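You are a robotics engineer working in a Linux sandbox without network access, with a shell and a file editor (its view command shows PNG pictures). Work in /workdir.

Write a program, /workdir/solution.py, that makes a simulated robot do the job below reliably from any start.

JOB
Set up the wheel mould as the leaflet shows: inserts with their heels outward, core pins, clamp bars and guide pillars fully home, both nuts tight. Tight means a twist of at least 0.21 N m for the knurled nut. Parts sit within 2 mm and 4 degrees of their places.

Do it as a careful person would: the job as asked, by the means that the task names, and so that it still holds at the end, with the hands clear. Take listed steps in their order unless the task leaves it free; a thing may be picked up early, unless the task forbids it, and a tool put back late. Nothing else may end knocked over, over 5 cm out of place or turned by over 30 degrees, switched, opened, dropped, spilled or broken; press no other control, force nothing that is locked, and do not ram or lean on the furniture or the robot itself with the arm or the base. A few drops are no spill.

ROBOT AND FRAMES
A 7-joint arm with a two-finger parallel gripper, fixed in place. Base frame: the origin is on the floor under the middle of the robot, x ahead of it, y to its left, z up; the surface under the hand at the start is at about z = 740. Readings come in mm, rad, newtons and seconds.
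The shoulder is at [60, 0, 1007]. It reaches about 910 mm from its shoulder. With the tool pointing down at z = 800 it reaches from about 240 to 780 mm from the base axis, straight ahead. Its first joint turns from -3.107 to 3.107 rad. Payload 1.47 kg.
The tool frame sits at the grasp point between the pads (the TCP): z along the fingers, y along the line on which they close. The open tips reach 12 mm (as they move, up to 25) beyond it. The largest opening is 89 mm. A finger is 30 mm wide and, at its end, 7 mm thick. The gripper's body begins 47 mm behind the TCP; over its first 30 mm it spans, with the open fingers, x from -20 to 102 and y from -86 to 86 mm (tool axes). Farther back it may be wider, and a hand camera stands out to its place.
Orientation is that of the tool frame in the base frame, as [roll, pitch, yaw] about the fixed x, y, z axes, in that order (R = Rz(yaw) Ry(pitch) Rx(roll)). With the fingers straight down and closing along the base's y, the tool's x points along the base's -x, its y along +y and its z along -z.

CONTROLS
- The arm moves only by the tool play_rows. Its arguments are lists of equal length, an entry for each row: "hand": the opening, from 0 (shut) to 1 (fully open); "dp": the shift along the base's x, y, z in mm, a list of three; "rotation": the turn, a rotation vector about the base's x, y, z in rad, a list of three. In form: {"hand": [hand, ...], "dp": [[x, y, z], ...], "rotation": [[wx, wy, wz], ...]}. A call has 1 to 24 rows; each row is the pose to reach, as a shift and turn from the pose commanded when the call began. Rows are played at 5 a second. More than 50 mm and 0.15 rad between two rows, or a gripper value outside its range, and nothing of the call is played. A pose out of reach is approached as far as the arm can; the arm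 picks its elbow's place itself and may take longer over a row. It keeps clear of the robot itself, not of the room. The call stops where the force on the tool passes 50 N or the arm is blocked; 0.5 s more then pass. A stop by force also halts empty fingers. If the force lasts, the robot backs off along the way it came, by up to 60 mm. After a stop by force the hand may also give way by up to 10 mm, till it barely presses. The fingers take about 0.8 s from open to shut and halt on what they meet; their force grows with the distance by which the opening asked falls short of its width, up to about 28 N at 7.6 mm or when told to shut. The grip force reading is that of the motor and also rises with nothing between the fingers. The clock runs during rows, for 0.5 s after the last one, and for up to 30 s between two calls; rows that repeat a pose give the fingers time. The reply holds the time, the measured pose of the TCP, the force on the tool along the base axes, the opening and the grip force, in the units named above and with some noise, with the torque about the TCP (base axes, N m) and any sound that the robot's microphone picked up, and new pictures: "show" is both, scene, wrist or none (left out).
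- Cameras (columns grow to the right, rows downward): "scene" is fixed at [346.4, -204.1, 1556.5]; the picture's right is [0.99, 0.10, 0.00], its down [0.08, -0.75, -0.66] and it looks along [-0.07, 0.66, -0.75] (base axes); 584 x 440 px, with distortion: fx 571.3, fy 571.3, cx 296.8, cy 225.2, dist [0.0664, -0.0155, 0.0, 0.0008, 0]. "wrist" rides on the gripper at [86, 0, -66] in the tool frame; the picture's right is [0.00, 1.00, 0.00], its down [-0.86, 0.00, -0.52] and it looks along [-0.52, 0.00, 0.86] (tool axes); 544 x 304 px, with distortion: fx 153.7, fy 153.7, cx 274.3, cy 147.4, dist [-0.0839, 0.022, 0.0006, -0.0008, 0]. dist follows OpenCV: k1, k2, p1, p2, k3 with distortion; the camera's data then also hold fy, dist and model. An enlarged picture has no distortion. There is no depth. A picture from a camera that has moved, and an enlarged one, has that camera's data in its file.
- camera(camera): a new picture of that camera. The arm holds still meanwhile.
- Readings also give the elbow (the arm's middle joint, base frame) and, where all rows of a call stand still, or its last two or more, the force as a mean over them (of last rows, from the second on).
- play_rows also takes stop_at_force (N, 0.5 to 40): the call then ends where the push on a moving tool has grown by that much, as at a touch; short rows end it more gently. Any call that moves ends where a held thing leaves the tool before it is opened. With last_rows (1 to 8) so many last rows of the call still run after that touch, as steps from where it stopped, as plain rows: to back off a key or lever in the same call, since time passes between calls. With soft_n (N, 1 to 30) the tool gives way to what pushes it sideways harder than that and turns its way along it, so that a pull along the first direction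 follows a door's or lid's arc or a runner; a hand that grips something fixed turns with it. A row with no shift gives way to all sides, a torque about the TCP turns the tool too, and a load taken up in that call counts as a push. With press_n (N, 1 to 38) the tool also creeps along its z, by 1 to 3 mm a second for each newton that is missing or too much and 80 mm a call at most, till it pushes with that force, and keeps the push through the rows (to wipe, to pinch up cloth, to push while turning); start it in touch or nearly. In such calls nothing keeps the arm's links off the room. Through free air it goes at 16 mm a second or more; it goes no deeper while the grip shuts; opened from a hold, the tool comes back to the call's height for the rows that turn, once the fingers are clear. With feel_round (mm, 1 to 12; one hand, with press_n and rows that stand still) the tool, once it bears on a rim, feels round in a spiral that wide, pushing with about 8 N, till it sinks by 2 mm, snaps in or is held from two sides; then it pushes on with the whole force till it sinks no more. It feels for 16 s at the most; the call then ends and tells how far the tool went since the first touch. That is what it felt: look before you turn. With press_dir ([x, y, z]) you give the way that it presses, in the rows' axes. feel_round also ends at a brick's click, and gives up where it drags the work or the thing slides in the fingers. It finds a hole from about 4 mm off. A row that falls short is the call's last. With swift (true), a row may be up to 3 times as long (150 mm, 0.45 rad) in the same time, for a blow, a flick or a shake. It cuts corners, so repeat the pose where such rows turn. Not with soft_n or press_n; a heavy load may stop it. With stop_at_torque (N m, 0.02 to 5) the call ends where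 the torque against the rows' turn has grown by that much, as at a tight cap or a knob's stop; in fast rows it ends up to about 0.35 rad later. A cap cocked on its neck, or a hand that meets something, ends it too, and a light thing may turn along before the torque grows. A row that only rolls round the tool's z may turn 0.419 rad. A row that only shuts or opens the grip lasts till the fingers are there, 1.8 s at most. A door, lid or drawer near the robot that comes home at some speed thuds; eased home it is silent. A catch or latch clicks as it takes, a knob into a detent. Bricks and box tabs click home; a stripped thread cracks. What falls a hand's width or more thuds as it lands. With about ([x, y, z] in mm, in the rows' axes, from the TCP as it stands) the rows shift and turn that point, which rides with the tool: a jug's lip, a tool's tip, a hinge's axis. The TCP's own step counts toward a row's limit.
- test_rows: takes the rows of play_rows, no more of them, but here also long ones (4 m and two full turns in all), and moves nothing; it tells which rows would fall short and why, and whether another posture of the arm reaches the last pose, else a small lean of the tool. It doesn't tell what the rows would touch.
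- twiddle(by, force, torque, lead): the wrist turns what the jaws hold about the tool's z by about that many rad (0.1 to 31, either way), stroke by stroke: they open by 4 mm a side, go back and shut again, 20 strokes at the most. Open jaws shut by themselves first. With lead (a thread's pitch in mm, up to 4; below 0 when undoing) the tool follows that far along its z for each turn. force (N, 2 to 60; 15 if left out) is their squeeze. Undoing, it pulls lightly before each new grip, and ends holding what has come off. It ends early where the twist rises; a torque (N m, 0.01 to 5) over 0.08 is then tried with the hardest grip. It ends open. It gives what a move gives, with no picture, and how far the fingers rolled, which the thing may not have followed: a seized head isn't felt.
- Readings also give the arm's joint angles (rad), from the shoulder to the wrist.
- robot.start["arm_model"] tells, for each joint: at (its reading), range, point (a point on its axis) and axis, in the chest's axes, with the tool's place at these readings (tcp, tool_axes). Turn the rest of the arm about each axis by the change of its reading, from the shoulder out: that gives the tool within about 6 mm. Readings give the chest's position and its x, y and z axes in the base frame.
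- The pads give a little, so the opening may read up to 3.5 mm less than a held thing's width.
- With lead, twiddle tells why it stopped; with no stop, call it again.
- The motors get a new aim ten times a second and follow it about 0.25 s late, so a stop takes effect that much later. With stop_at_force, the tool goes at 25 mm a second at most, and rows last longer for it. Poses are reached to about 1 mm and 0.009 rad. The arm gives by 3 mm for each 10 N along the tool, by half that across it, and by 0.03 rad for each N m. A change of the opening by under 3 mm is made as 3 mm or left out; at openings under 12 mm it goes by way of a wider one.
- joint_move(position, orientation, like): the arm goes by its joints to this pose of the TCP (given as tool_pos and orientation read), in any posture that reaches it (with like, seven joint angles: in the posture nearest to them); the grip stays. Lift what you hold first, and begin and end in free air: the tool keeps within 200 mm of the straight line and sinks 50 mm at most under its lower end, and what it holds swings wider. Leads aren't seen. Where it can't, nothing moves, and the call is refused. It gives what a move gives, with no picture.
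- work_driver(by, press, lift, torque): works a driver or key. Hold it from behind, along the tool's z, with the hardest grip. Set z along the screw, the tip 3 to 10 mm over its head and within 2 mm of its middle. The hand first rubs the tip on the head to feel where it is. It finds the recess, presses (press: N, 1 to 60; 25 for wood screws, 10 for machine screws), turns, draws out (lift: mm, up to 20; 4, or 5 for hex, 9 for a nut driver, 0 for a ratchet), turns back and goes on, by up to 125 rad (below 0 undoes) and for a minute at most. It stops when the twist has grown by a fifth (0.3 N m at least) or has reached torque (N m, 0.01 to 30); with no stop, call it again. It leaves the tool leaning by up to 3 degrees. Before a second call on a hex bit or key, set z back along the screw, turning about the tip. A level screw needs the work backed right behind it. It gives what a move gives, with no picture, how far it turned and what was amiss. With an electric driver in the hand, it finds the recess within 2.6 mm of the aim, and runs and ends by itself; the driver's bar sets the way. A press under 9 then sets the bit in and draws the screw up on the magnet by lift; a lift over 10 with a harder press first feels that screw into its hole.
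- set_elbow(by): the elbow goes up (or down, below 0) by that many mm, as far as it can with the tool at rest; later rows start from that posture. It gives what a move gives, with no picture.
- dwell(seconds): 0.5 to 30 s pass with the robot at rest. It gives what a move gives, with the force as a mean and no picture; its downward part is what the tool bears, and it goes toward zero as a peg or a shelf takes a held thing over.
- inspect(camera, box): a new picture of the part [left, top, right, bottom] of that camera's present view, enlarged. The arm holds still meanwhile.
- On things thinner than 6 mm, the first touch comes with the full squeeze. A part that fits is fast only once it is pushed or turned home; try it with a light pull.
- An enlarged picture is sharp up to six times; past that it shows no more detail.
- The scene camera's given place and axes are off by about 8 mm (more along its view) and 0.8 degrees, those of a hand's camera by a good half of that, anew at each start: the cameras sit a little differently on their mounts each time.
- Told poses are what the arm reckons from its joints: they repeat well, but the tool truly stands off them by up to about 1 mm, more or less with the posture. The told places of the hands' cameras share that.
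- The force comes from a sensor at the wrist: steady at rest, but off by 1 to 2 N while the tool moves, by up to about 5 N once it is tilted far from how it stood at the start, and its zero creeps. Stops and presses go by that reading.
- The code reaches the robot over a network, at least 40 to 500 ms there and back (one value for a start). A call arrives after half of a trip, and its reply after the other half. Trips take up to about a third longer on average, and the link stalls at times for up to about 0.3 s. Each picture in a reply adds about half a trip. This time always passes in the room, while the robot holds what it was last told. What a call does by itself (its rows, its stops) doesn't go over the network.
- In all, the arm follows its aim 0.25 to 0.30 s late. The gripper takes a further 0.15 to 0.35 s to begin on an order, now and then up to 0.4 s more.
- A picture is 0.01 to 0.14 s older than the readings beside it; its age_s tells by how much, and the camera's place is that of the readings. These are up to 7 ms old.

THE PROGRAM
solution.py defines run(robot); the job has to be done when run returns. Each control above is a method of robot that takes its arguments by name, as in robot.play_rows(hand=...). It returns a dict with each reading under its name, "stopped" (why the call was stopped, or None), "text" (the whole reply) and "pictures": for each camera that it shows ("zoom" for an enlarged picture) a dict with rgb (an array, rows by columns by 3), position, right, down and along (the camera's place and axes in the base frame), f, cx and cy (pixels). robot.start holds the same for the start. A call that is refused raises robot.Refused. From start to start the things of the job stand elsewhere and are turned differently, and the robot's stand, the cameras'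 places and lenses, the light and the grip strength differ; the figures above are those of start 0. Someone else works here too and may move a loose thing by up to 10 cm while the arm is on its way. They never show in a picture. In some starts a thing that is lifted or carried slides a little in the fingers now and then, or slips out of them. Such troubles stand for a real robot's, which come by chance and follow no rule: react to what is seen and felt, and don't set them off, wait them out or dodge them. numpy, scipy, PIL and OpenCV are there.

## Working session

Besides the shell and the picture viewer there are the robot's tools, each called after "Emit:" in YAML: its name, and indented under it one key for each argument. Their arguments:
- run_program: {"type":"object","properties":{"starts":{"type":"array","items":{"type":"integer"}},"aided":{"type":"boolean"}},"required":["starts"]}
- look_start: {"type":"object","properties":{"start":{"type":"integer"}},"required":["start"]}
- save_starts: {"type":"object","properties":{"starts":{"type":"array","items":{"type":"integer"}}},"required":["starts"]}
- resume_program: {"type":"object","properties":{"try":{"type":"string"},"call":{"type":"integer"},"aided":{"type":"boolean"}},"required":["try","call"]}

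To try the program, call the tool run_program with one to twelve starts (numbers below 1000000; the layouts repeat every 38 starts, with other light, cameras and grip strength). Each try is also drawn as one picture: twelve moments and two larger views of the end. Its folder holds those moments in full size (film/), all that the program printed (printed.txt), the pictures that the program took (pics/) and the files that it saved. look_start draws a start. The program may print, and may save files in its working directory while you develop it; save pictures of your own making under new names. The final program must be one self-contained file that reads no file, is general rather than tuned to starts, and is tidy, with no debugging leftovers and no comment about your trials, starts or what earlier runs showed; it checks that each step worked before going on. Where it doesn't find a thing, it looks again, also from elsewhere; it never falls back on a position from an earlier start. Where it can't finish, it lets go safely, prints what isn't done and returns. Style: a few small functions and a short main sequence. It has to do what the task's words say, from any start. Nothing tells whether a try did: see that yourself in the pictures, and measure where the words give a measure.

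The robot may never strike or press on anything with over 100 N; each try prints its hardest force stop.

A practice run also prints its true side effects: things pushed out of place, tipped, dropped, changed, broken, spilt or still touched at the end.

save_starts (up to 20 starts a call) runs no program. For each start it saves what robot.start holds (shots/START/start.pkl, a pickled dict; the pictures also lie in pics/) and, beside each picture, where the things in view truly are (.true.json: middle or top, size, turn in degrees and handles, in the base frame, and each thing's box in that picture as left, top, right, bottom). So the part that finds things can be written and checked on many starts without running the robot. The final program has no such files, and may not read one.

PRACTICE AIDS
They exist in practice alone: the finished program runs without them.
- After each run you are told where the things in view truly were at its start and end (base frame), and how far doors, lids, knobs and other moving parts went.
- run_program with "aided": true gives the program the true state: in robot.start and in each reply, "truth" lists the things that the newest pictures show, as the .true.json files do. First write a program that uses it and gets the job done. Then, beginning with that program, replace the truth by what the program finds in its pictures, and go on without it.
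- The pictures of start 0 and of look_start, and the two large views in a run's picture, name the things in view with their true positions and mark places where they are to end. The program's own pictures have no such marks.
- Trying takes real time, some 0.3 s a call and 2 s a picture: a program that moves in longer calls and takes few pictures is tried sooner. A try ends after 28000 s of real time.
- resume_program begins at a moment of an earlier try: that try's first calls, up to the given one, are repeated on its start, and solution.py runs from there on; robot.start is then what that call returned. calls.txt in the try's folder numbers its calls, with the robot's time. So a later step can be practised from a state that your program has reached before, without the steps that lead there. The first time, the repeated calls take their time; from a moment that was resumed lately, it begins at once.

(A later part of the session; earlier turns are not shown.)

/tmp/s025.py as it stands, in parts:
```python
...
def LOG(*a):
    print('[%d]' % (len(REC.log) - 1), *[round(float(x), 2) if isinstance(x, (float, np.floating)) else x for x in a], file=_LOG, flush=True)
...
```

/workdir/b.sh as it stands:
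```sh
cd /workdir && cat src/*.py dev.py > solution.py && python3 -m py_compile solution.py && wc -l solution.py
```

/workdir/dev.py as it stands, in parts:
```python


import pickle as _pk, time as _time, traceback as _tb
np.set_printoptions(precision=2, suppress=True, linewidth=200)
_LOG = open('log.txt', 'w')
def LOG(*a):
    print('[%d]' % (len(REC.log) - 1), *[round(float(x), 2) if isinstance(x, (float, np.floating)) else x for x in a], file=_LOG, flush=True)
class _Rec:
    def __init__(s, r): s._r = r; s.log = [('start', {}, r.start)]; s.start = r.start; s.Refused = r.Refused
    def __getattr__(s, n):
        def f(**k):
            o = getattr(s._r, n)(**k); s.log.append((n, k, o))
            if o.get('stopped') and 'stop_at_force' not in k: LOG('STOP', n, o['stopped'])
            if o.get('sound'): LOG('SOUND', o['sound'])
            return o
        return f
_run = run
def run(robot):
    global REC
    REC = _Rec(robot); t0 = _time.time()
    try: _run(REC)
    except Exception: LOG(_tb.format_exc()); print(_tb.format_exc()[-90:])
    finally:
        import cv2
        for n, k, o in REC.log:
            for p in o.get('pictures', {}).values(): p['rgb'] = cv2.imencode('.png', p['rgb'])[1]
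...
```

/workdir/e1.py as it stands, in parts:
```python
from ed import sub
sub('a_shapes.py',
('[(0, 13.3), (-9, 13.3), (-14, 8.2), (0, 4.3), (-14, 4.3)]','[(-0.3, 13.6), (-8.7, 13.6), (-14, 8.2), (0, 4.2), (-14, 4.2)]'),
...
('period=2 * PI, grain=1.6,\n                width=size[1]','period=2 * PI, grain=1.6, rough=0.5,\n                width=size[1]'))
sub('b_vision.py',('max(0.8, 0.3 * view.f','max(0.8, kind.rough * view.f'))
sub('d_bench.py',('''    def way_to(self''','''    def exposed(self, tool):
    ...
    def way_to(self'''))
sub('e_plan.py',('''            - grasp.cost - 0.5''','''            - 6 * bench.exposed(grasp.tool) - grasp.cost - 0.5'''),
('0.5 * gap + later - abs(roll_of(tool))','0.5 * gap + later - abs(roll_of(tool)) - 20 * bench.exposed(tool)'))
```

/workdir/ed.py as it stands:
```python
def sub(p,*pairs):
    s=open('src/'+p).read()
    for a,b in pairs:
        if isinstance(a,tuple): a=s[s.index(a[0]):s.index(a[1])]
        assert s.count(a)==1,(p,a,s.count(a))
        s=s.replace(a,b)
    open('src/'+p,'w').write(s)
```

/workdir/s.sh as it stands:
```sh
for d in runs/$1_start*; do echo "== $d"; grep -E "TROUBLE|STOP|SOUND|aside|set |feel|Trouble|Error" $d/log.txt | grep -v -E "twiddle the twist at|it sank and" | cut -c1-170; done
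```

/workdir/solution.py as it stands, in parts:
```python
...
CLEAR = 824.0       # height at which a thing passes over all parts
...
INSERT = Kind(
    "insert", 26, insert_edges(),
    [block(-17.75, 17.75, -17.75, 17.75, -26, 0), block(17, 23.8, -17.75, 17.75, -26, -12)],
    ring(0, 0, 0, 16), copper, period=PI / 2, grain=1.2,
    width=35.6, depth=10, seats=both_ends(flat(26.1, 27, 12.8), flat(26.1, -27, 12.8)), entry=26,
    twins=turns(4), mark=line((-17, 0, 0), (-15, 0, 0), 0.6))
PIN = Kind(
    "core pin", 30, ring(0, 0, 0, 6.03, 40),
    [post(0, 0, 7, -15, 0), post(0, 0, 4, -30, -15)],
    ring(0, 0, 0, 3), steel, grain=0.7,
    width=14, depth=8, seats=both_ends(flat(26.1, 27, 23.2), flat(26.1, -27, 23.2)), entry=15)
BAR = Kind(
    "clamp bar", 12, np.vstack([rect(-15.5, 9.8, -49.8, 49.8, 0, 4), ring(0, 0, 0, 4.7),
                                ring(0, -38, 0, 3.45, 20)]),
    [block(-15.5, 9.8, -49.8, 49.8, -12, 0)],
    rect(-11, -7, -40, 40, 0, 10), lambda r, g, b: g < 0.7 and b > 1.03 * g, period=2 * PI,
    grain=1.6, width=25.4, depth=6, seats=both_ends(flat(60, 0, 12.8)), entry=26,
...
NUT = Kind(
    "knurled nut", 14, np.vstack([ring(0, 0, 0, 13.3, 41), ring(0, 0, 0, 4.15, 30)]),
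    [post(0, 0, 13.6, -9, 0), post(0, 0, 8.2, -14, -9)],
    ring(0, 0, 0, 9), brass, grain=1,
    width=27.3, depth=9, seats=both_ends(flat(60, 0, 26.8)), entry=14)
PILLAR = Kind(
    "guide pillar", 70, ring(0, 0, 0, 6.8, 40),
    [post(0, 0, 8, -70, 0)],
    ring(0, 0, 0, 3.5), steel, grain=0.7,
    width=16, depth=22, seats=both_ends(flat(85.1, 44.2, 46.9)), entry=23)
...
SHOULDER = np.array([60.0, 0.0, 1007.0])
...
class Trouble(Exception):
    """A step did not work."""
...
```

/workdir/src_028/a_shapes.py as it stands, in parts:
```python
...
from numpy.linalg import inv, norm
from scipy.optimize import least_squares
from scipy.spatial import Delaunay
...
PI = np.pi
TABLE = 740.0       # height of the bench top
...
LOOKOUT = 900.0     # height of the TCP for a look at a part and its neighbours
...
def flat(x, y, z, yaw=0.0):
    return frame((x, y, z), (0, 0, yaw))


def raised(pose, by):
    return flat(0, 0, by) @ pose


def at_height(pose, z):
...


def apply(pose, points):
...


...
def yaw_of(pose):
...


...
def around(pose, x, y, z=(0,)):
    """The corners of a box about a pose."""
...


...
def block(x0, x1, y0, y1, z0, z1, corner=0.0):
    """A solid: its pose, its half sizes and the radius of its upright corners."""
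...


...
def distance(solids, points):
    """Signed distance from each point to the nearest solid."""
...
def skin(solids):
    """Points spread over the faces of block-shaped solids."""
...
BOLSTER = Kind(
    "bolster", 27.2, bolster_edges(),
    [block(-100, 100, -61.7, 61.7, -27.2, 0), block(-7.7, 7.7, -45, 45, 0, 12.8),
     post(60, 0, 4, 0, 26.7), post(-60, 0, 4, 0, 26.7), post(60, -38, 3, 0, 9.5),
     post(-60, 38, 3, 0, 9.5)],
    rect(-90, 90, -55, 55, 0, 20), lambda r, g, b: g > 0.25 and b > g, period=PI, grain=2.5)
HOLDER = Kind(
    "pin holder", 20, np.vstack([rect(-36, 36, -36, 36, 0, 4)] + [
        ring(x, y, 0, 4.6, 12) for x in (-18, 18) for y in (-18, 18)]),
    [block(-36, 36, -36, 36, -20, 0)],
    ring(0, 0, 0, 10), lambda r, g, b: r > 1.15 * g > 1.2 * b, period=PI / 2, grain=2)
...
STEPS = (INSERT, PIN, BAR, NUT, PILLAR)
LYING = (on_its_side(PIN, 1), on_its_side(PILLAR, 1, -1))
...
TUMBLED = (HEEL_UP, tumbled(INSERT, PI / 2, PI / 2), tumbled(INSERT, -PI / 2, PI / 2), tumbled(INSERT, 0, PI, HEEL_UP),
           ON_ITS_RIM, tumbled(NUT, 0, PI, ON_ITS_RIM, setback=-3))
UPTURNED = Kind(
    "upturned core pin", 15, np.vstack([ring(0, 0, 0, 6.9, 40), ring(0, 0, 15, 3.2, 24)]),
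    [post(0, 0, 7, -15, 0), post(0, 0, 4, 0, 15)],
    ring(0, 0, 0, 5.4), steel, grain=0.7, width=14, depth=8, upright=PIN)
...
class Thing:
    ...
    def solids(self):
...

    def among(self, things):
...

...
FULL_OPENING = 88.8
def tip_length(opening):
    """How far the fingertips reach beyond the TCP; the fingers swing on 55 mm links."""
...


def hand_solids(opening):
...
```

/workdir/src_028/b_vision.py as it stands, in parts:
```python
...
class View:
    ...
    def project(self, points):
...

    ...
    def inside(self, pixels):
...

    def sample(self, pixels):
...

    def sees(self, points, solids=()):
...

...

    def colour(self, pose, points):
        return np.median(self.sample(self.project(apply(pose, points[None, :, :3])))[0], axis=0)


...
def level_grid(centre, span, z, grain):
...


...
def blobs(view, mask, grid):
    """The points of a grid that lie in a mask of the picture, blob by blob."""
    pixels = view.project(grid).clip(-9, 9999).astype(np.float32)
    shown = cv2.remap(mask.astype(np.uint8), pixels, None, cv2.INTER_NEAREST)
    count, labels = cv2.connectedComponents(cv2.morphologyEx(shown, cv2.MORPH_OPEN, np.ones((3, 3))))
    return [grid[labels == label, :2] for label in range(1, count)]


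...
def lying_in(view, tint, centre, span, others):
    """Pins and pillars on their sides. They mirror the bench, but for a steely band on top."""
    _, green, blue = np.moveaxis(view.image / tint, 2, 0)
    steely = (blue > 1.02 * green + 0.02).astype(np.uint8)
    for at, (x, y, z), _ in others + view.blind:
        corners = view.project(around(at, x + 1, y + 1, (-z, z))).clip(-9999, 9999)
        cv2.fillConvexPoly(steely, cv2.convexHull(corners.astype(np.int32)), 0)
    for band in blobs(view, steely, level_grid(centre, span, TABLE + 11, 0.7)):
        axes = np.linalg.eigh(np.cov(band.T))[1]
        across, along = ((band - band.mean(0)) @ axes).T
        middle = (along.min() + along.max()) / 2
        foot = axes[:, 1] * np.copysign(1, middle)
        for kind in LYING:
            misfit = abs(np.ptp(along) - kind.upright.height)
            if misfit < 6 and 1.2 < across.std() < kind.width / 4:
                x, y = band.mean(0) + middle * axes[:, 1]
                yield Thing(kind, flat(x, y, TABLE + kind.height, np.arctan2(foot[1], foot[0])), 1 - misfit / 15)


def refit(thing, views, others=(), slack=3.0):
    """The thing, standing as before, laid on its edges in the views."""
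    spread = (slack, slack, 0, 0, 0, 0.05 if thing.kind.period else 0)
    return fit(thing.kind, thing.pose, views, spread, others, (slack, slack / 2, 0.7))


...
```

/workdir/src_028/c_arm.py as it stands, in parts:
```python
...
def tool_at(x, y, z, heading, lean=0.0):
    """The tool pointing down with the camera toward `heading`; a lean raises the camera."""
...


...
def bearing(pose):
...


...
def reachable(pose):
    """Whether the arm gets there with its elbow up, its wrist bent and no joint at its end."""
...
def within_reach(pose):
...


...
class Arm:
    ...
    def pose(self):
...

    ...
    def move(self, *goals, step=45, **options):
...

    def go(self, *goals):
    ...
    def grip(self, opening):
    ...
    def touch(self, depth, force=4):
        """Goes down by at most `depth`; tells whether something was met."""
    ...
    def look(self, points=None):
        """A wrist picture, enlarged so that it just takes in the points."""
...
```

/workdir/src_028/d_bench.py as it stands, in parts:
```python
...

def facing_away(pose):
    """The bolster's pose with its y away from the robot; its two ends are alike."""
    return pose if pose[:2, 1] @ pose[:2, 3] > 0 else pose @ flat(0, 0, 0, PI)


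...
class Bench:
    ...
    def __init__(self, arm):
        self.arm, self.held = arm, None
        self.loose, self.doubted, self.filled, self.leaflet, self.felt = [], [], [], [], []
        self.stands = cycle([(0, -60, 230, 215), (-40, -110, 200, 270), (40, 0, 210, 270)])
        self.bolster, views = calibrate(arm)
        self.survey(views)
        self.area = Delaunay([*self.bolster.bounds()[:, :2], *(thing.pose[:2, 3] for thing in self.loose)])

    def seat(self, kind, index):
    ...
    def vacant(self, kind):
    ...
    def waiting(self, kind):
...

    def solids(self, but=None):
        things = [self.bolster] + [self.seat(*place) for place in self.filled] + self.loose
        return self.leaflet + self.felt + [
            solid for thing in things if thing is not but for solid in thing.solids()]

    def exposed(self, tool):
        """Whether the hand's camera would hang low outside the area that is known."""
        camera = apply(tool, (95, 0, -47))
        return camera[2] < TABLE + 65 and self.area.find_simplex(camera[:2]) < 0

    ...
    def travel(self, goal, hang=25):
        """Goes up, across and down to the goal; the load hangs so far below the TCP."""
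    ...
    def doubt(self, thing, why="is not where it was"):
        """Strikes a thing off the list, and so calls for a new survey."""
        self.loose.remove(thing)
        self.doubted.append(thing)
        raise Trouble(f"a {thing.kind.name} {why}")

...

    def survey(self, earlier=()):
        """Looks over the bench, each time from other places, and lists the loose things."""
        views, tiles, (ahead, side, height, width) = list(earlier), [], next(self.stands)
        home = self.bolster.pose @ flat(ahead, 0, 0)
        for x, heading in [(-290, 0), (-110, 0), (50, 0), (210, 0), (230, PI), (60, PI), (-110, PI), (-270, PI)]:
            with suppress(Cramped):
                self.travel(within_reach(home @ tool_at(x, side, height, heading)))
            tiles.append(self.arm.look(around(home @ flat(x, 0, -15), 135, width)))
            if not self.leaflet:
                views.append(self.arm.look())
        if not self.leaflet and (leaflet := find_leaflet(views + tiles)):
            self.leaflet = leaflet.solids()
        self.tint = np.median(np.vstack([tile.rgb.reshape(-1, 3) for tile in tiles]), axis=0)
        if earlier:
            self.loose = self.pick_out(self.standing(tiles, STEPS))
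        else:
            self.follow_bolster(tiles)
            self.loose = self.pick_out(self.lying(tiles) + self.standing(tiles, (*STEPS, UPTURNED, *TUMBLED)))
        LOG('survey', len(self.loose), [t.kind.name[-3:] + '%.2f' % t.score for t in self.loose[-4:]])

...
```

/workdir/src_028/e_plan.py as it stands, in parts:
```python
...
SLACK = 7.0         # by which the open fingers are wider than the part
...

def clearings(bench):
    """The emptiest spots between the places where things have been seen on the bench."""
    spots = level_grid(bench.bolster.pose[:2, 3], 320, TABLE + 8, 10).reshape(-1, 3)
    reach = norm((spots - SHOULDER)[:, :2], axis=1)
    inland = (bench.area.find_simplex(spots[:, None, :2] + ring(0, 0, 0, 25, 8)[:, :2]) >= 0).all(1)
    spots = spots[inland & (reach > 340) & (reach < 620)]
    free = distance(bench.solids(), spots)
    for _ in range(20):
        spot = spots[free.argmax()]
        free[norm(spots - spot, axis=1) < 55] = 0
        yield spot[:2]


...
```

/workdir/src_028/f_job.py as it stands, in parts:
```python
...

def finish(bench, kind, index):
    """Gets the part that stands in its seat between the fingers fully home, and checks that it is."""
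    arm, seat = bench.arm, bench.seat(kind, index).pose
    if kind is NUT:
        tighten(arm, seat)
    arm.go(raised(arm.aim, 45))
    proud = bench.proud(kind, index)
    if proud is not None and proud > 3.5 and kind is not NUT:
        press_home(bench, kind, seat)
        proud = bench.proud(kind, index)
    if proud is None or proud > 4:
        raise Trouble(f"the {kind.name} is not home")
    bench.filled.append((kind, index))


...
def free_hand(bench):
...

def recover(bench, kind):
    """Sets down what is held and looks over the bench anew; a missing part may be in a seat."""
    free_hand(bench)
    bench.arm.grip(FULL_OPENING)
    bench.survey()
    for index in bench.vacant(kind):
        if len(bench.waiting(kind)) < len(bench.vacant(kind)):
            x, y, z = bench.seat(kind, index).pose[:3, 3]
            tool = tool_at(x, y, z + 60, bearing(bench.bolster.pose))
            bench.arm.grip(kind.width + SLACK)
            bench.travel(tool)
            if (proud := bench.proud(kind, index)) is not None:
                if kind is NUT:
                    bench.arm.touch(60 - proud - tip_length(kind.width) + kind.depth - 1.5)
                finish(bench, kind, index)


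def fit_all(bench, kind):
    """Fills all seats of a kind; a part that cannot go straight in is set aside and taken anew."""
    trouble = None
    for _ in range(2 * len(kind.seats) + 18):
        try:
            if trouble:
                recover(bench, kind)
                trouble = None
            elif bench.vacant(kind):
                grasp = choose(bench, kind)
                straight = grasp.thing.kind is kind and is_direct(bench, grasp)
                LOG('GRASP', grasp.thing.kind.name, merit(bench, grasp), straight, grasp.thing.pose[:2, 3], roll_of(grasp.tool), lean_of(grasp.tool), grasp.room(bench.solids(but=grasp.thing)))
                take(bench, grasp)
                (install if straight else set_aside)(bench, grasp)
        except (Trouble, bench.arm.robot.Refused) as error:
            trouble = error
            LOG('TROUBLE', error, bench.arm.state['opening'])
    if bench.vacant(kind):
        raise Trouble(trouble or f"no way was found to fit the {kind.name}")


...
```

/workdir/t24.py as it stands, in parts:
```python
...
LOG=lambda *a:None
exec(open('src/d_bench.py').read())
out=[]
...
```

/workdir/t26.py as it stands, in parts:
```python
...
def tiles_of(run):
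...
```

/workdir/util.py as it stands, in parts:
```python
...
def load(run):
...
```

```bash
cd /workdir && python3 - <<'E'
from ed import sub
sub('b_vision.py',
('''    def colour(self, pose, points):''',
'''    def silhouette(self, solids, margin=1):
        mask = np.zeros(self.size[::-1], np.uint8)
        for at, (x, y, z), _ in solids:
            corners = self.project(around(at, x + margin, y + margin, (-z, z))).clip(-9999, 9999)
            cv2.fillConvexPoly(mask, cv2.convexHull(corners.astype(np.int32)), 1)
        return mask > 0

    def covers(self, mask, points):
        """Which points of a grid lie in a mask of the picture."""
        pixels = self.project(points).clip(-9, 9999).astype(np.float32)
        return cv2.remap(mask.astype(np.uint8), pixels, None, cv2.INTER_NEAREST)

    def colour(self, pose, points):'''),
(('''    pixels = view.project(grid).clip(-9, 9999).astype(np.float32)
    shown =''','''    return [grid[labels == label'''),
'''    count, labels = cv2.connectedComponents(cv2.morphologyEx(view.covers(mask, grid), cv2.MORPH_OPEN, np.ones((3, 3))))
'''),
(('''    steely = (blue''','''    for band in blobs'''),
'''    steely = (blue > 1.02 * green + 0.02) & ~view.silhouette(others + view.blind)
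'''),
('''def refit(thing, views''',
'''def newcomers(befores, views, known, come_or_gone):
    """Clouds of points that have changed between two series of views, other than by known causes; largest first."""
    centre = np.mean([view.middle for view in views], axis=0)
    grid = np.vstack([level_grid(centre, 450, TABLE + z, 3) for z in range(3, 80, 3)])
    changed, same = [], []
    for before, view in zip(befores, views):
        then, now = before.project(grid), view.project(grid)
        differs = abs(np.log((view.sample(now) + 15) / (before.sample(then) + 15))).max(-1) > 0.13
        telling = before.inside(then) & view.inside(now)
        telling &= view.covers(view.silhouette(come_or_gone + view.blind, 2), grid) == 0
        changed.append(telling & differs)
        same.append(telling & ~differs)
    filled = np.sum(changed, axis=0) > 2
    points = grid[filled]
    against = sum(flags[filled] & view.sees(points, known) for flags, view in zip(same, views))
    filled[filled] = (against == 0) & (distance(known + come_or_gone, points) > 2)
    labels, count = ndimage.label(filled.reshape(-1, grid.shape[1], grid.shape[1]))
    return sorted((grid[labels.reshape(filled.shape) == label + 1] for label in range(count)), key=len, reverse=True)


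def refit(thing, views'''))
sub('a_shapes.py',('from scipy.optimize','from scipy import ndimage\nfrom scipy.optimize'))
E
cat > t28.py <<'E'
from util import *
from t26 import tiles_of
K={k.name:k for k in (*STEPS,HOLDER,*LYING,UPTURNED,*TUMBLED)}
def things(s): return [Thing(BOLSTER,s['bolster'])]+[Thing(K[n],p) for n,p in s['loose']]+[Thing(K[n],s['bolster']@K[n].seats[i]) for n,i in s['filled']]
for run,p in [('028_start128',(391,308,753)),('027_start90',(344,517,783))]:
    St=pickle.load(open(f'v/st_{run}.pkl','rb')); S,_=tiles_of(run)
    for v in S[0]+S[3]: v.pose=v.told@St[0]['mount']
    a,b=things(St[0]),things(St[3])
    cg=[s for x,y in((a,b),(b,a)) for t in x if not t.among(y) for s in t.solids()]
    known=St[3]['leaflet']+[s for t in b for s in t.solids()]
    t0=time.time(); C=newcomers(S[0],S[3],known,cg)
    print(run,p,round(time.time()-t0),len(C))
    for c in C[:5]: print('  ',len(c),c.mean(0),c.min(0),c.max(0))
E
OMP_NUM_THREADS=1 python3 t28.py
```

```text
028_start128 (391, 308, 753) 7 92
   589 [288.61 657.6  758.5 ] [264.87 647.41 743.  ] [336.87 677.41 794.  ]
   414 [279.48 695.27 758.18] [264.87 671.41 743.  ] [300.87 713.41 785.  ]
   219 [390.21 308.01 754.48] [372.87 296.41 743.  ] [405.87 317.41 776.  ]
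   106 [327.5  697.84 756.47] [312.87 686.41 743.  ] [339.87 710.41 779.  ]
   99 [179.35 638.07 748.18] [174.87 620.41 743.  ] [183.87 659.41 764.  ]
027_start90 (344, 517, 783) 8 117
   284 [298.8  659.7  749.31] [273.86 649.44 743.  ] [336.86 679.44 776.  ]
   126 [285.91 703.13 746.36] [273.86 685.44 743.  ] [303.86 715.44 755.  ]
   121 [497.22 580.49 751.53] [486.86 562.44 743.  ] [507.86 595.44 764.  ]
   118 [343.32 517.77 786.81] [336.86 511.44 770.  ] [351.86 523.44 806.  ]
   76 [178.69 635.63 746.91] [171.86 622.44 743.  ] [183.86 652.44 761.  ]
```

```bash
cd /workdir && cat > t29.py <<'E'
exec(open('t28.py').read().split('for run,p')[0])
rows=[]
for run,p in [('028_start128',(288,660,750)),('027_start90',(497,580,750))]:
    St=pickle.load(open(f'v/st_{run}.pkl','rb')); S,_=tiles_of(run); p=np.array(p,float)
    for v in S[0]+S[3]: v.pose=v.told@St[0]['mount']
    print([(n,q[:2,3].round()) for n,q in St[0]['loose'] if norm(q[:2,3]-p[:2])<110], St[0]['bolster'][:2,3])
    row=[[],[],[]]
    for a,c in zip(S[0],S[3]):
        if not c.inside(c.project(p)): continue
        g=np.stack(np.meshgrid(np.arange(-80,80,1.),np.arange(80,-80,-1.),[0]),-1)[:,:,0]+p
        A,C=a.sample(a.project(g)),c.sample(c.project(g))
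        d=abs(np.log((C+15)/(A+15))).max(-1)
        row[0].append(A[...,::-1]); row[1].append(C[...,::-1]); row[2].append(np.repeat((d*600).clip(0,255)[...,None],3,2))
    for r in row: r+= [r[0]*0]*(6-len(r)); rows.append(np.hstack(r[:6]))
cv2.imwrite('v/a.png',np.vstack(rows).astype(np.uint8))
E
OMP_NUM_THREADS=1 python3 t29.py
```

```text
[('clamp bar', array([246., 657.])), ('insert', array([305., 682.]))] [388.17 487.96]
[('insert', array([522., 570.]))] [388.44 488.15]
```

View /workdir/v/a.png

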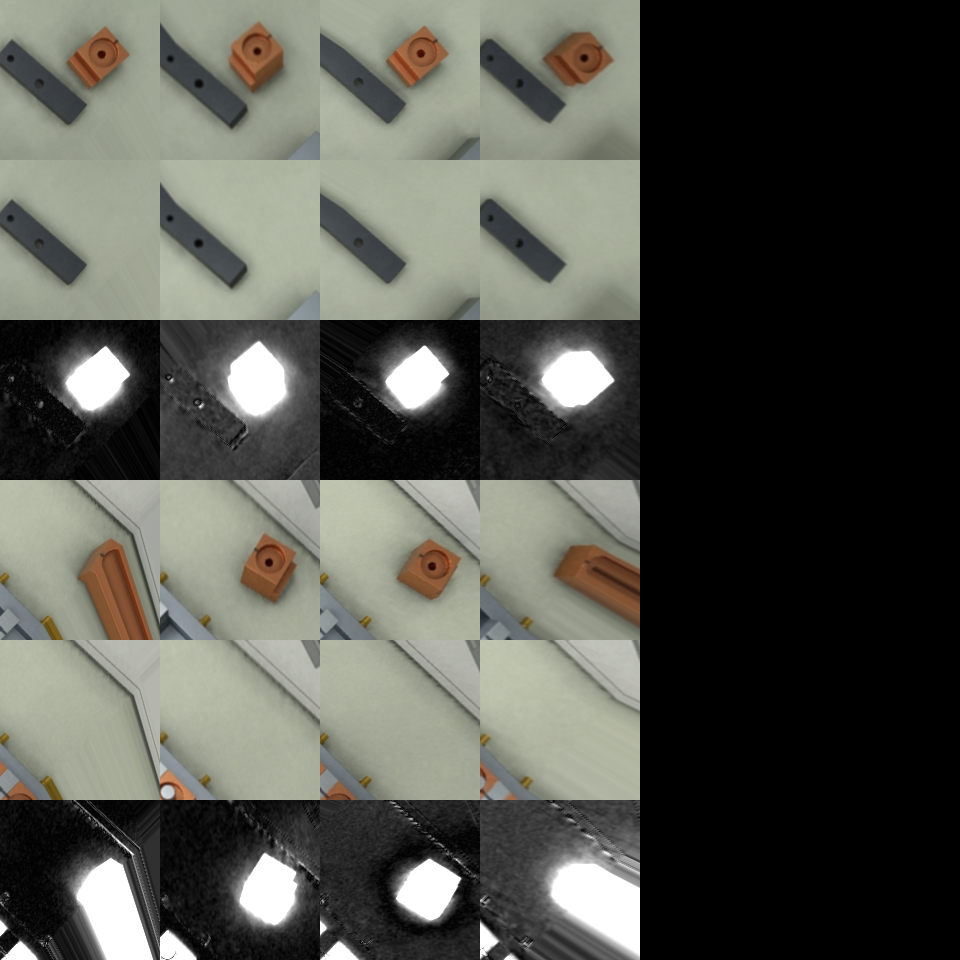

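```bash
cd /workdir && python3 - <<'E'
from ed import sub
sub('b_vision.py',
(('''def newcomers''','''def refit(thing'''),
'''def newcomers(befores, views, known, come_or_gone, TH=0.13, M=5, UP=0.3):
    """Clouds of points that have changed between two series of views, other than by known causes; largest first."""
    centre = np.mean([view.middle for view in views], axis=0)
    grid = np.vstack([level_grid(centre, 450, TABLE + z, 3) for z in range(3, 80, 3)])
    changed, same = [], []
    for before, view in zip(befores, views):
        then, now = before.project(grid), view.project(grid)
        telling = before.inside(then) & view.inside(now)
        telling &= view.covers(view.silhouette(come_or_gone + view.blind, M), grid) == 0
        gain = np.log((view.sample(now) + 15) / (before.sample(then) + 15))
        gain -= np.median(gain[telling], axis=0)
        differs = (gain.min(-1) < -TH) | (gain.max(-1) > UP)
        changed.append(telling & differs)
        same.append(telling & ~differs)
    filled = np.sum(changed, axis=0) > 2
    points = grid[filled]
    against = sum(flags[filled] & view.sees(points, known) for flags, view in zip(same, views))
    filled[filled] = (against == 0) & (distance(known + come_or_gone, points) > 2)
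    labels, count = ndimage.label(filled.reshape(-1, grid.shape[1], grid.shape[1]))
    return sorted((grid[labels.reshape(filled.shape) == label + 1] for label in range(count)), key=len, reverse=True)


'''))
E
sed -i 's/^    t0=time.time(); C=newcomers(S\[0\],S\[3\],known,cg)/    for A in eval(sys.argv[1]):\n     t0=time.time(); C=newcomers(S[0],S[3],known,cg,*A); print(A,end=" ")/; s/^    print(run,p/     print(run,p/; s/^    for c in C\[:5\]/     for c in C[:3]/' t28.py; OMP_NUM_THREADS=1 python3 t28.py "[(0.13,2,0.3),(0.13,5,0.2),(0.1,2,0.25),(0.18,2,0.25)]"
```

```text
(0.13, 2, 0.3) 028_start128 (391, 308, 753) 8 15
   169 [387.99 310.22 751.52] [372.87 299.41 743.  ] [399.87 320.41 767.  ]
   7 [324.87 667.55 743.86] [321.87 665.41 743.  ] [327.87 671.41 746.  ]
   3 [311.87 656.41 744.  ] [309.87 656.41 743.  ] [312.87 656.41 746.  ]
(0.13, 5, 0.2) 028_start128 (391, 308, 753) 7 27
   190 [388.53 309.79 752.14] [372.87 299.41 743.  ] [402.87 320.41 773.  ]
   9 [121.87 591.74 743.67] [117.87 587.41 743.  ] [123.87 596.41 746.  ]
   9 [389.53 322.74 793.33] [387.87 320.41 788.  ] [390.87 323.41 800.  ]
(0.1, 2, 0.25) 028_start128 (391, 308, 753) 7 43
   227 [388.25 310.59 751.88] [372.87 296.41 743.  ] [402.87 320.41 773.  ]
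   22 [323.5  665.41 744.77] [315.87 659.41 743.  ] [330.87 674.41 749.  ]
   7 [177.87 646.98 743.86] [177.87 641.41 743.  ] [177.87 653.41 746.  ]
(0.18, 2, 0.25) 028_start128 (391, 308, 753) 7 34
   115 [388.78 310.15 751.71] [375.87 302.41 743.  ] [399.87 317.41 767.  ]
   22 [323.5  665.41 744.77] [315.87 659.41 743.  ] [330.87 674.41 749.  ]
   7 [177.87 646.98 743.86] [177.87 641.41 743.  ] [177.87 653.41 746.  ]
(0.13, 2, 0.3) 027_start90 (344, 517, 783) 8 26
   97 [344.56 519.02 785.56] [336.86 514.44 770.  ] [351.86 523.44 806.  ]
   8 [317.36 661.07 743.75] [312.86 658.44 743.  ] [321.86 664.44 746.  ]
   7 [339.86 514.87 776.43] [339.86 514.44 770.  ] [339.86 517.44 785.  ]
(0.13, 5, 0.2) 027_start90 (344, 517, 783) 8 13
   79 [342.82 520.33 786.78] [336.86 514.44 770.  ] [348.86 523.44 806.  ]
   18 [324.86 663.44 744.17] [315.86 655.44 743.  ] [333.86 670.44 749.  ]
   3 [177.86 633.44 744.  ] [177.86 631.44 743.  ] [177.86 634.44 746.  ]
(0.1, 2, 0.25) 027_start90 (344, 517, 783) 8 46
   157 [344.26 518.47 784.6 ] [336.86 511.44 770.  ] [354.86 523.44 806.  ]
   28 [322.93 664.76 744.39] [309.86 655.44 743.  ] [333.86 676.44 749.  ]
   5 [177.86 642.24 743.6 ] [177.86 637.44 743.  ] [177.86 646.44 746.  ]
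(0.18, 2, 0.25) 027_start90 (344, 517, 783) 8 30
   98 [343.72 518.18 787.08] [339.86 511.44 770.  ] [351.86 523.44 806.  ]
   28 [322.93 664.76 744.39] [309.86 655.44 743.  ] [333.86 676.44 749.  ]
   5 [177.86 642.24 743.6 ] [177.86 637.44 743.  ] [177.86 646.44 746.  ]
```

```bash
cd /workdir && python3 - <<'E'
from ed import sub
sub('b_vision.py',
(('''def newcomers''','''def refit(thing'''),
'''def largest_change(befores, views, known, come_or_gone):
    """The largest cloud of points that looks different in two series of views, apart from the known solids."""
    centre = np.mean([view.middle for view in views], axis=0)
    grid = np.vstack([level_grid(centre, 450, TABLE + z, 3) for z in range(3, 80, 3)])
    changed, same = [], []
    for before, view in zip(befores, views):
        then, now = before.project(grid), view.project(grid)
        hidden = view.covers(view.silhouette(come_or_gone + view.blind, 2), grid)
        telling = before.inside(then) & view.inside(now) & (hidden == 0)
        gain = np.log((view.sample(now) + 15) / (before.sample(then) + 15))
        gain -= np.median(gain[telling], axis=0)
        differs = (gain.min(-1) < -0.13) | (gain.max(-1) > 0.3)
        changed.append(telling & differs)
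        same.append(telling & ~differs)
    filled = np.sum(changed, axis=0) > 2
    points = grid[filled]
    denied = np.any([flags[filled] & view.sees(points, known) for flags, view in zip(same, views)], axis=0)
    filled[filled] = ~denied & (distance(known + come_or_gone, points) > 2)
    labels = ndimage.label(filled.reshape(-1, grid.shape[1], grid.shape[1]))[0].reshape(filled.shape)
    return grid[filled & (labels == np.bincount(labels[filled], minlength=1).argmax())]


'''))
sub('d_bench.py',
('''def facing_away(pose):''','''STANDS = ((0, -60, 230, 215), (-40, -110, 200, 270), (40, 0, 210, 270))     # x, y, z and breadth of a survey


def facing_away(pose):'''),
('''        self.stands = cycle([(0, -60, 230, 215), (-40, -110, 200, 270), (40, 0, 210, 270)])
''','''        self.stands, self.memory = cycle(STANDS), None
'''),
(('''    def solids(self, but=None):''','''    def exposed'''),
'''    def lacks(self, kind):
        return len(self.waiting(kind)) < len(self.vacant(kind))

    def things(self):
        return [self.bolster] + [self.seat(*place) for place in self.filled] + self.loose

    def solids(self, but=None):
        return self.leaflet + self.felt + [
            solid for thing in self.things() if thing is not but for solid in thing.solids()]

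'''),
('''f"a {thing.kind.name} {why}"''','''f"the {thing.kind.name} {why}"'''),
(('''    def survey(self''','''            if not self.leaflet:
                views'''),
'''    def tiles(self, ahead, side, height, width):
        """Pictures of the bench, strip by strip."""
        home = self.bolster.pose @ flat(ahead, 0, 0)
        self.arm.grip(FULL_OPENING)
        for x, heading in [(-290, 0), (-110, 0), (50, 0), (210, 0), (230, PI), (60, PI), (-110, PI), (-270, PI)]:
            with suppress(Cramped):
                self.travel(within_reach(home @ tool_at(x, side, height, heading)))
            yield self.arm.look(around(home @ flat(x, 0, -15), 135, width))

    def memorize(self):
        self.memory = list(self.tiles(*STANDS[0])), self.things()

    def stray(self):
        """A cloud of points on something unknown that was not there when the bench was memorized."""
        (befores, then), now = self.memory, self.things()
        come_or_gone = [solid for these, those in ((then, now), (now, then))
                        for thing in these if not thing.among(those) for solid in thing.solids()]
        return largest_change(befores, list(self.tiles(*STANDS[0])), self.solids(), come_or_gone)

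    def survey(self, earlier=()):
        """Looks over the bench, each time from other places, and lists the loose things."""
        views, tiles = list(earlier), []
        for tile in self.tiles(*next(self.stands)):
            tiles.append(tile)
'''))
sub('e_plan.py',
('''def clearings(bench):''',
'''def straddles(bench, cloud):
    """Merits, tool poses and openings with which the fingers close on a cloud of points and on nothing known."""
    middle = cloud.mean(0)
    near = [solid for solid in bench.solids() if distance([solid], middle) < 150]
    for heading, aside, z in product(np.arange(24) * PI / 12, (0, -9, 9), np.unique(cloud[:, 2])[:10]):
        tips = tool_at(*middle[:2], z, heading) @ flat(aside, 0, 0)
        x, y, beyond = apply(inv(tips), cloud).T
        tool, opening = raised(tips, tip_length(0)), 2 * np.percentile(abs(y), 95) + 2 * SLACK
        if opening < 70 and reachable(tool):
            swept = hand_solids(opening) + [block(-15, 15, -opening / 2, opening / 2, 0, tip_length(0))]
            gap = distance(near, apply(tool, skin(swept))).min()
            yield ((abs(x) < 13) & (beyond < 0)).sum() * np.clip(gap - 1, 0, 2) / opening ** 2, tool, opening


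def clearings(bench):'''))
sub('f_job.py',
(('''def recover(bench''','''            x, y, z = bench.seat(kind, index)'''),
'''def rescue(bench):
    """Lays a part that rests in some odd way on a free spot, where it can be known again."""
    arm, cloud = bench.arm, bench.stray()
    LOG('stray', len(cloud), *((cloud.mean(0), cloud.min(0), cloud.max(0)) if len(cloud) else ()))
    options = [option for option in straddles(bench, cloud) if option[0] > 0] if len(cloud) > 20 else []
    if options:
        _, tool, opening = max(options, key=lambda option: option[0])
        arm.grip(opening)
        bench.travel(raised(tool, 50))
        arm.move(tool, step=4, stop_at_force=6)
        arm.grip(0)
        LOG('straddle', tool[:3, 3], opening, arm.pose[2, 3], arm.state['opening'])
        if arm.state["opening"] > 4 and not arm.move(raised(arm.aim, 30), step=4, stop_at_force=15):
            spot = flat(*next(clearings(bench)), 0)
            bench.travel(tool_at(*spot[:2, 3], TABLE + 100, bearing(spot)), 80)
            arm.touch(80)
        arm.grip(opening)
        bench.survey()


def recover(bench, kind):
    """Sets down what is held and looks over the bench anew; a missing part may be in a seat, or astray."""
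    free_hand(bench)
    bench.survey()
    for index in bench.vacant(kind):
        if bench.lacks(kind):
'''),
('''                finish(bench, kind, index)


def fit_all''','''                finish(bench, kind, index)
    if bench.lacks(kind):
        rescue(bench)


def fit_all'''),
('''    trouble = None
    for _ in range(2''','''    trouble = None
    bench.memorize()
    for _ in range(2'''),
('''        arm.grip(opening)
        bench.survey()
''','''        arm.grip(opening)
        arm.go(at_height(arm.aim, LOOKOUT))
        bench.survey()
'''))
E
sh b.sh && cat > t28.py <<'E'
from util import *
from t26 import tiles_of
K={k.name:k for k in (*STEPS,HOLDER,*LYING,UPTURNED,*TUMBLED)}
def things(s): return [Thing(BOLSTER,s['bolster'])]+[Thing(K[n],p) for n,p in s['loose']]+[Thing(K[n],s['bolster']@K[n].seats[i]) for n,i in s['filled']]
for run,p in [('028_start128',(391,308,753)),('027_start90',(344,517,783))]:
    St=pickle.load(open(f'v/st_{run}.pkl','rb')); S,_=tiles_of(run)
    for v in S[0]+S[3]: v.pose=v.told@St[0]['mount']
    a,b=things(St[0]),things(St[3])
    cg=[s for x,y in((a,b),(b,a)) for t in x if not t.among(y) for s in t.solids()]
    known=St[3]['leaflet']+[s for t in b for s in t.solids()]
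    t0=time.time(); c=largest_change(S[0],S[3],known,cg); print(run,len(c),c.mean(0),time.time()-t0)
    B=type('B',(),{'solids':lambda s:known})()
    t0=time.time(); O=sorted(straddles(B,c),key=lambda o:-o[0]); print(time.time()-t0)
    for o in O[:3]: print(round(o[0],3),o[1][:3,3]-(0,0,tip_length(0)),np.degrees(yaw_of(o[1])).round(),o[2].round())
    print(len(largest_change(S[0],S[0],known,[])))
E
OMP_NUM_THREADS=1 python3 t28.py; cat runs/028_start128/calls.txt | sed -n '236,258p' | cut -c1-150; grep -n -E "TROUBLE|GRASP" runs/028_start128/log.txt | head -12 | cut -c1-140;  grep -n -E "TROUBLE|GRASP" runs/027_start90/log.txt | head -12 | cut -c1-140
```

```text
1507 solution.py
028_start128 169 [387.99 310.22 751.52] 8.283254861831665
1.3762145042419434
0.122 [381.63 316.58 743.  ] -45.0 34.0
0.122 [381.63 316.58 743.  ] 135.0 34.0
0.094 [381.63 316.58 746.  ] -45.0 34.0
0
027_start90 97 [344.56 519.02 785.56] 7.580244541168213
2.6123640537261963
0.027 [344.56 519.02 797.  ] 120.0 26.0
0.027 [349.06 511.23 797.  ] 120.0 26.0
0.027 [344.56 519.02 797.  ] -60.0 26.0
0
236 359.1 s play_rows
237 360.3 s play_rows
238 362.4 s play_rows
239 366.4 s play_rows
240 366.5 s inspect
241 368.8 s play_rows
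242 368.9 s inspect
243 371.0 s play_rows
244 371.1 s inspect
245 373.2 s play_rows
246 373.2 s inspect
247 378.8 s play_rows
248 380.8 s play_rows
249 380.9 s inspect
250 383.0 s play_rows
251 383.0 s inspect
252 385.1 s play_rows
253 385.2 s inspect
254 387.3 s play_rows
255 387.4 s inspect
256 419.3 s play_rows
257 422.7 s play_rows
258 422.8 s inspect
9:[46] GRASP insert 17.93 True [150.62 647.85] 0.13 0.0 23.26
19:[74] GRASP insert 17.34 True [ 90.49 591.64] -1.31 0.0 18.94
29:[102] GRASP insert 8.74 False [305.36 682.89] -0.53 0.2 26.39
35:[122] GRASP insert 17.45 True [308.23 388.52] 1.09 0.0 28.34
45:[151] GRASP insert 6.93 False [522.32 570.39] 0.14 0.2 13.85
51:[171] GRASP insert 17.76 True [308.33 388.96] -0.48 0.0 15.65
61:[199] GRASP core pin 17.98 True [175.27 490.14] -0.03 0.0 23.37
71:[226] GRASP core pin 17.95 True [348.95 347.53] -0.09 0.0 20.28
74:[234] TROUBLE the arm was stopped in row 4: the held thing left the tool 0.0
78:[259] GRASP core pin 17.94 True [309.5  326.42] 0.13 0.0 57.23
88:[286] GRASP core pin 8.94 False [628.15 434.64] -0.13 0.2 37.13
94:[306] GRASP core pin 17.95 True [317.48 357.89] 0.1 0.0 53.37
5:[42] GRASP insert 17.93 True [151.01 648.12] 0.14 0.0 23.6
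15:[70] GRASP insert 17.34 True [ 90.87 591.99] -1.31 0.0 19.05
25:[98] GRASP insert 8.74 False [305.42 682.74] -0.53 0.2 25.81
31:[118] GRASP insert 17.45 True [308.55 389.03] 1.09 0.0 28.07
41:[147] GRASP insert 6.93 False [522.39 570.3 ] 0.13 0.2 13.59
47:[167] GRASP insert 17.76 True [308.87 389.02] -0.48 0.0 15.65
57:[195] GRASP core pin 17.98 True [175.26 490.72] -0.03 0.0 23.37
60:[204] TROUBLE the arm was stopped in row 11: the held thing left the tool 0.0
64:[229] GRASP core pin 17.95 True [349.28 347.64] -0.09 0.0 20.71
74:[256] GRASP core pin 17.94 True [309.78 326.53] 0.13 0.0 57.11
84:[283] GRASP core pin 8.94 False [628.18 434.27] -0.13 0.2 36.67
90:[303] GRASP core pin 17.95 True [318.52 358.35] 0.1 0.0 53.37
```

```bash
cd /workdir && python3 - <<'E'
from ed import sub
sub('e_plan.py',('(0, -9, 9), np.unique','(0, -6, 6, -12, 12), np.unique'))
E
cat >> t28.py <<'E'
    print(apply(inv(St[3]['bolster']),np.array([p,c.mean(0)],float)))
E
OMP_NUM_THREADS=1 python3 t28.py; python3 - <<'E'
import json,glob
print(glob.glob('/workdir/runs/027_start90/*'))
E
```

```text
028_start128 169 [387.99 310.22 751.52] 8.519074201583862
2.3048181533813477
0.127 [377.6  316.22 743.  ] 150.0 34.0
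0.112 [377.6  316.22 743.  ] -30.0 34.0
0.097 [379.51 318.7  743.  ] -45.0 34.0
0
[[ 129.   -125.25  -14.2 ]
 [ 125.3  -125.81  -15.68]]
027_start90 97 [344.56 519.02 785.56] 7.959573984146118
4.367878198623657
0.085 [338.56 508.63 785.  ] -120.0 29.0
0.08 [341.46 507.43 785.  ] -105.0 30.0
0.078 [347.67 507.43 785.  ] -75.0 28.0
0
[[-51.96 -10.54  15.8 ]
 [-52.98  -8.71  18.36]]
['/workdir/runs/027_start90/log.txt', '/workdir/runs/027_start90/film', '/workdir/runs/027_start90/calls.txt', '/workdir/runs/027_start90/solution.py', '/workdir/runs/027_start90/printed.txt', '/workdir/runs/027_start90/pics', '/workdir/runs/027_start90/log.pkl', '/workdir/runs/027_start90/film.png']
```

```bash
cd /workdir && cat > exp4.py <<'E'

_take = take
_rng = np.random.default_rng(int(_time.time() * 1000) % 2**31)
DROPS = {INSERT: int(_rng.random() < 0.3), PIN: 2, BAR: int(_rng.random() < 0.5), NUT: 1, PILLAR: 1}
def take(bench, grasp):
    _take(bench, grasp)
    arm, kind = bench.arm, grasp.thing.kind
    if DROPS.get(kind) and not any(t.kind.upright for t in bench.loose) and len(bench.waiting(kind)) + 1 == len(bench.vacant(kind)):
        DROPS[kind] -= 1
        for _ in range(200):
            if _rng.random() < 0.6 or not bench.loose:
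                p = apply(bench.bolster.pose, (_rng.uniform(-100, 100), _rng.uniform(-62, 62), 0)); what = 'mould'
            else:
                t = bench.loose[_rng.integers(len(bench.loose))]; what = t.kind.name
                p = apply(t.pose, t.kind.edges[_rng.integers(len(t.kind.edges)), :3])
                if t.kind is PILLAR: continue
            tool = tool_at(*p[:2], CLEAR + grasp.hang, bearing(flat(*p)))
            if reachable(tool) and norm(p[:2] - SHOULDER[:2]) < 620: break
        LOG('TROUBLE DROP', kind.name, 'on', what, p[:2])
        bench.travel(tool, grasp.hang)
        arm.grip(60); arm.go(raised(arm.aim, 30))
        raise Trouble('deliberate drop')
E
sh b.sh && cat exp4.py >> solution.py && sed -i 's/aside|set |feel/aside|stray|straddle|set |feel/' s.sh
```

```text
1507 solution.py
```

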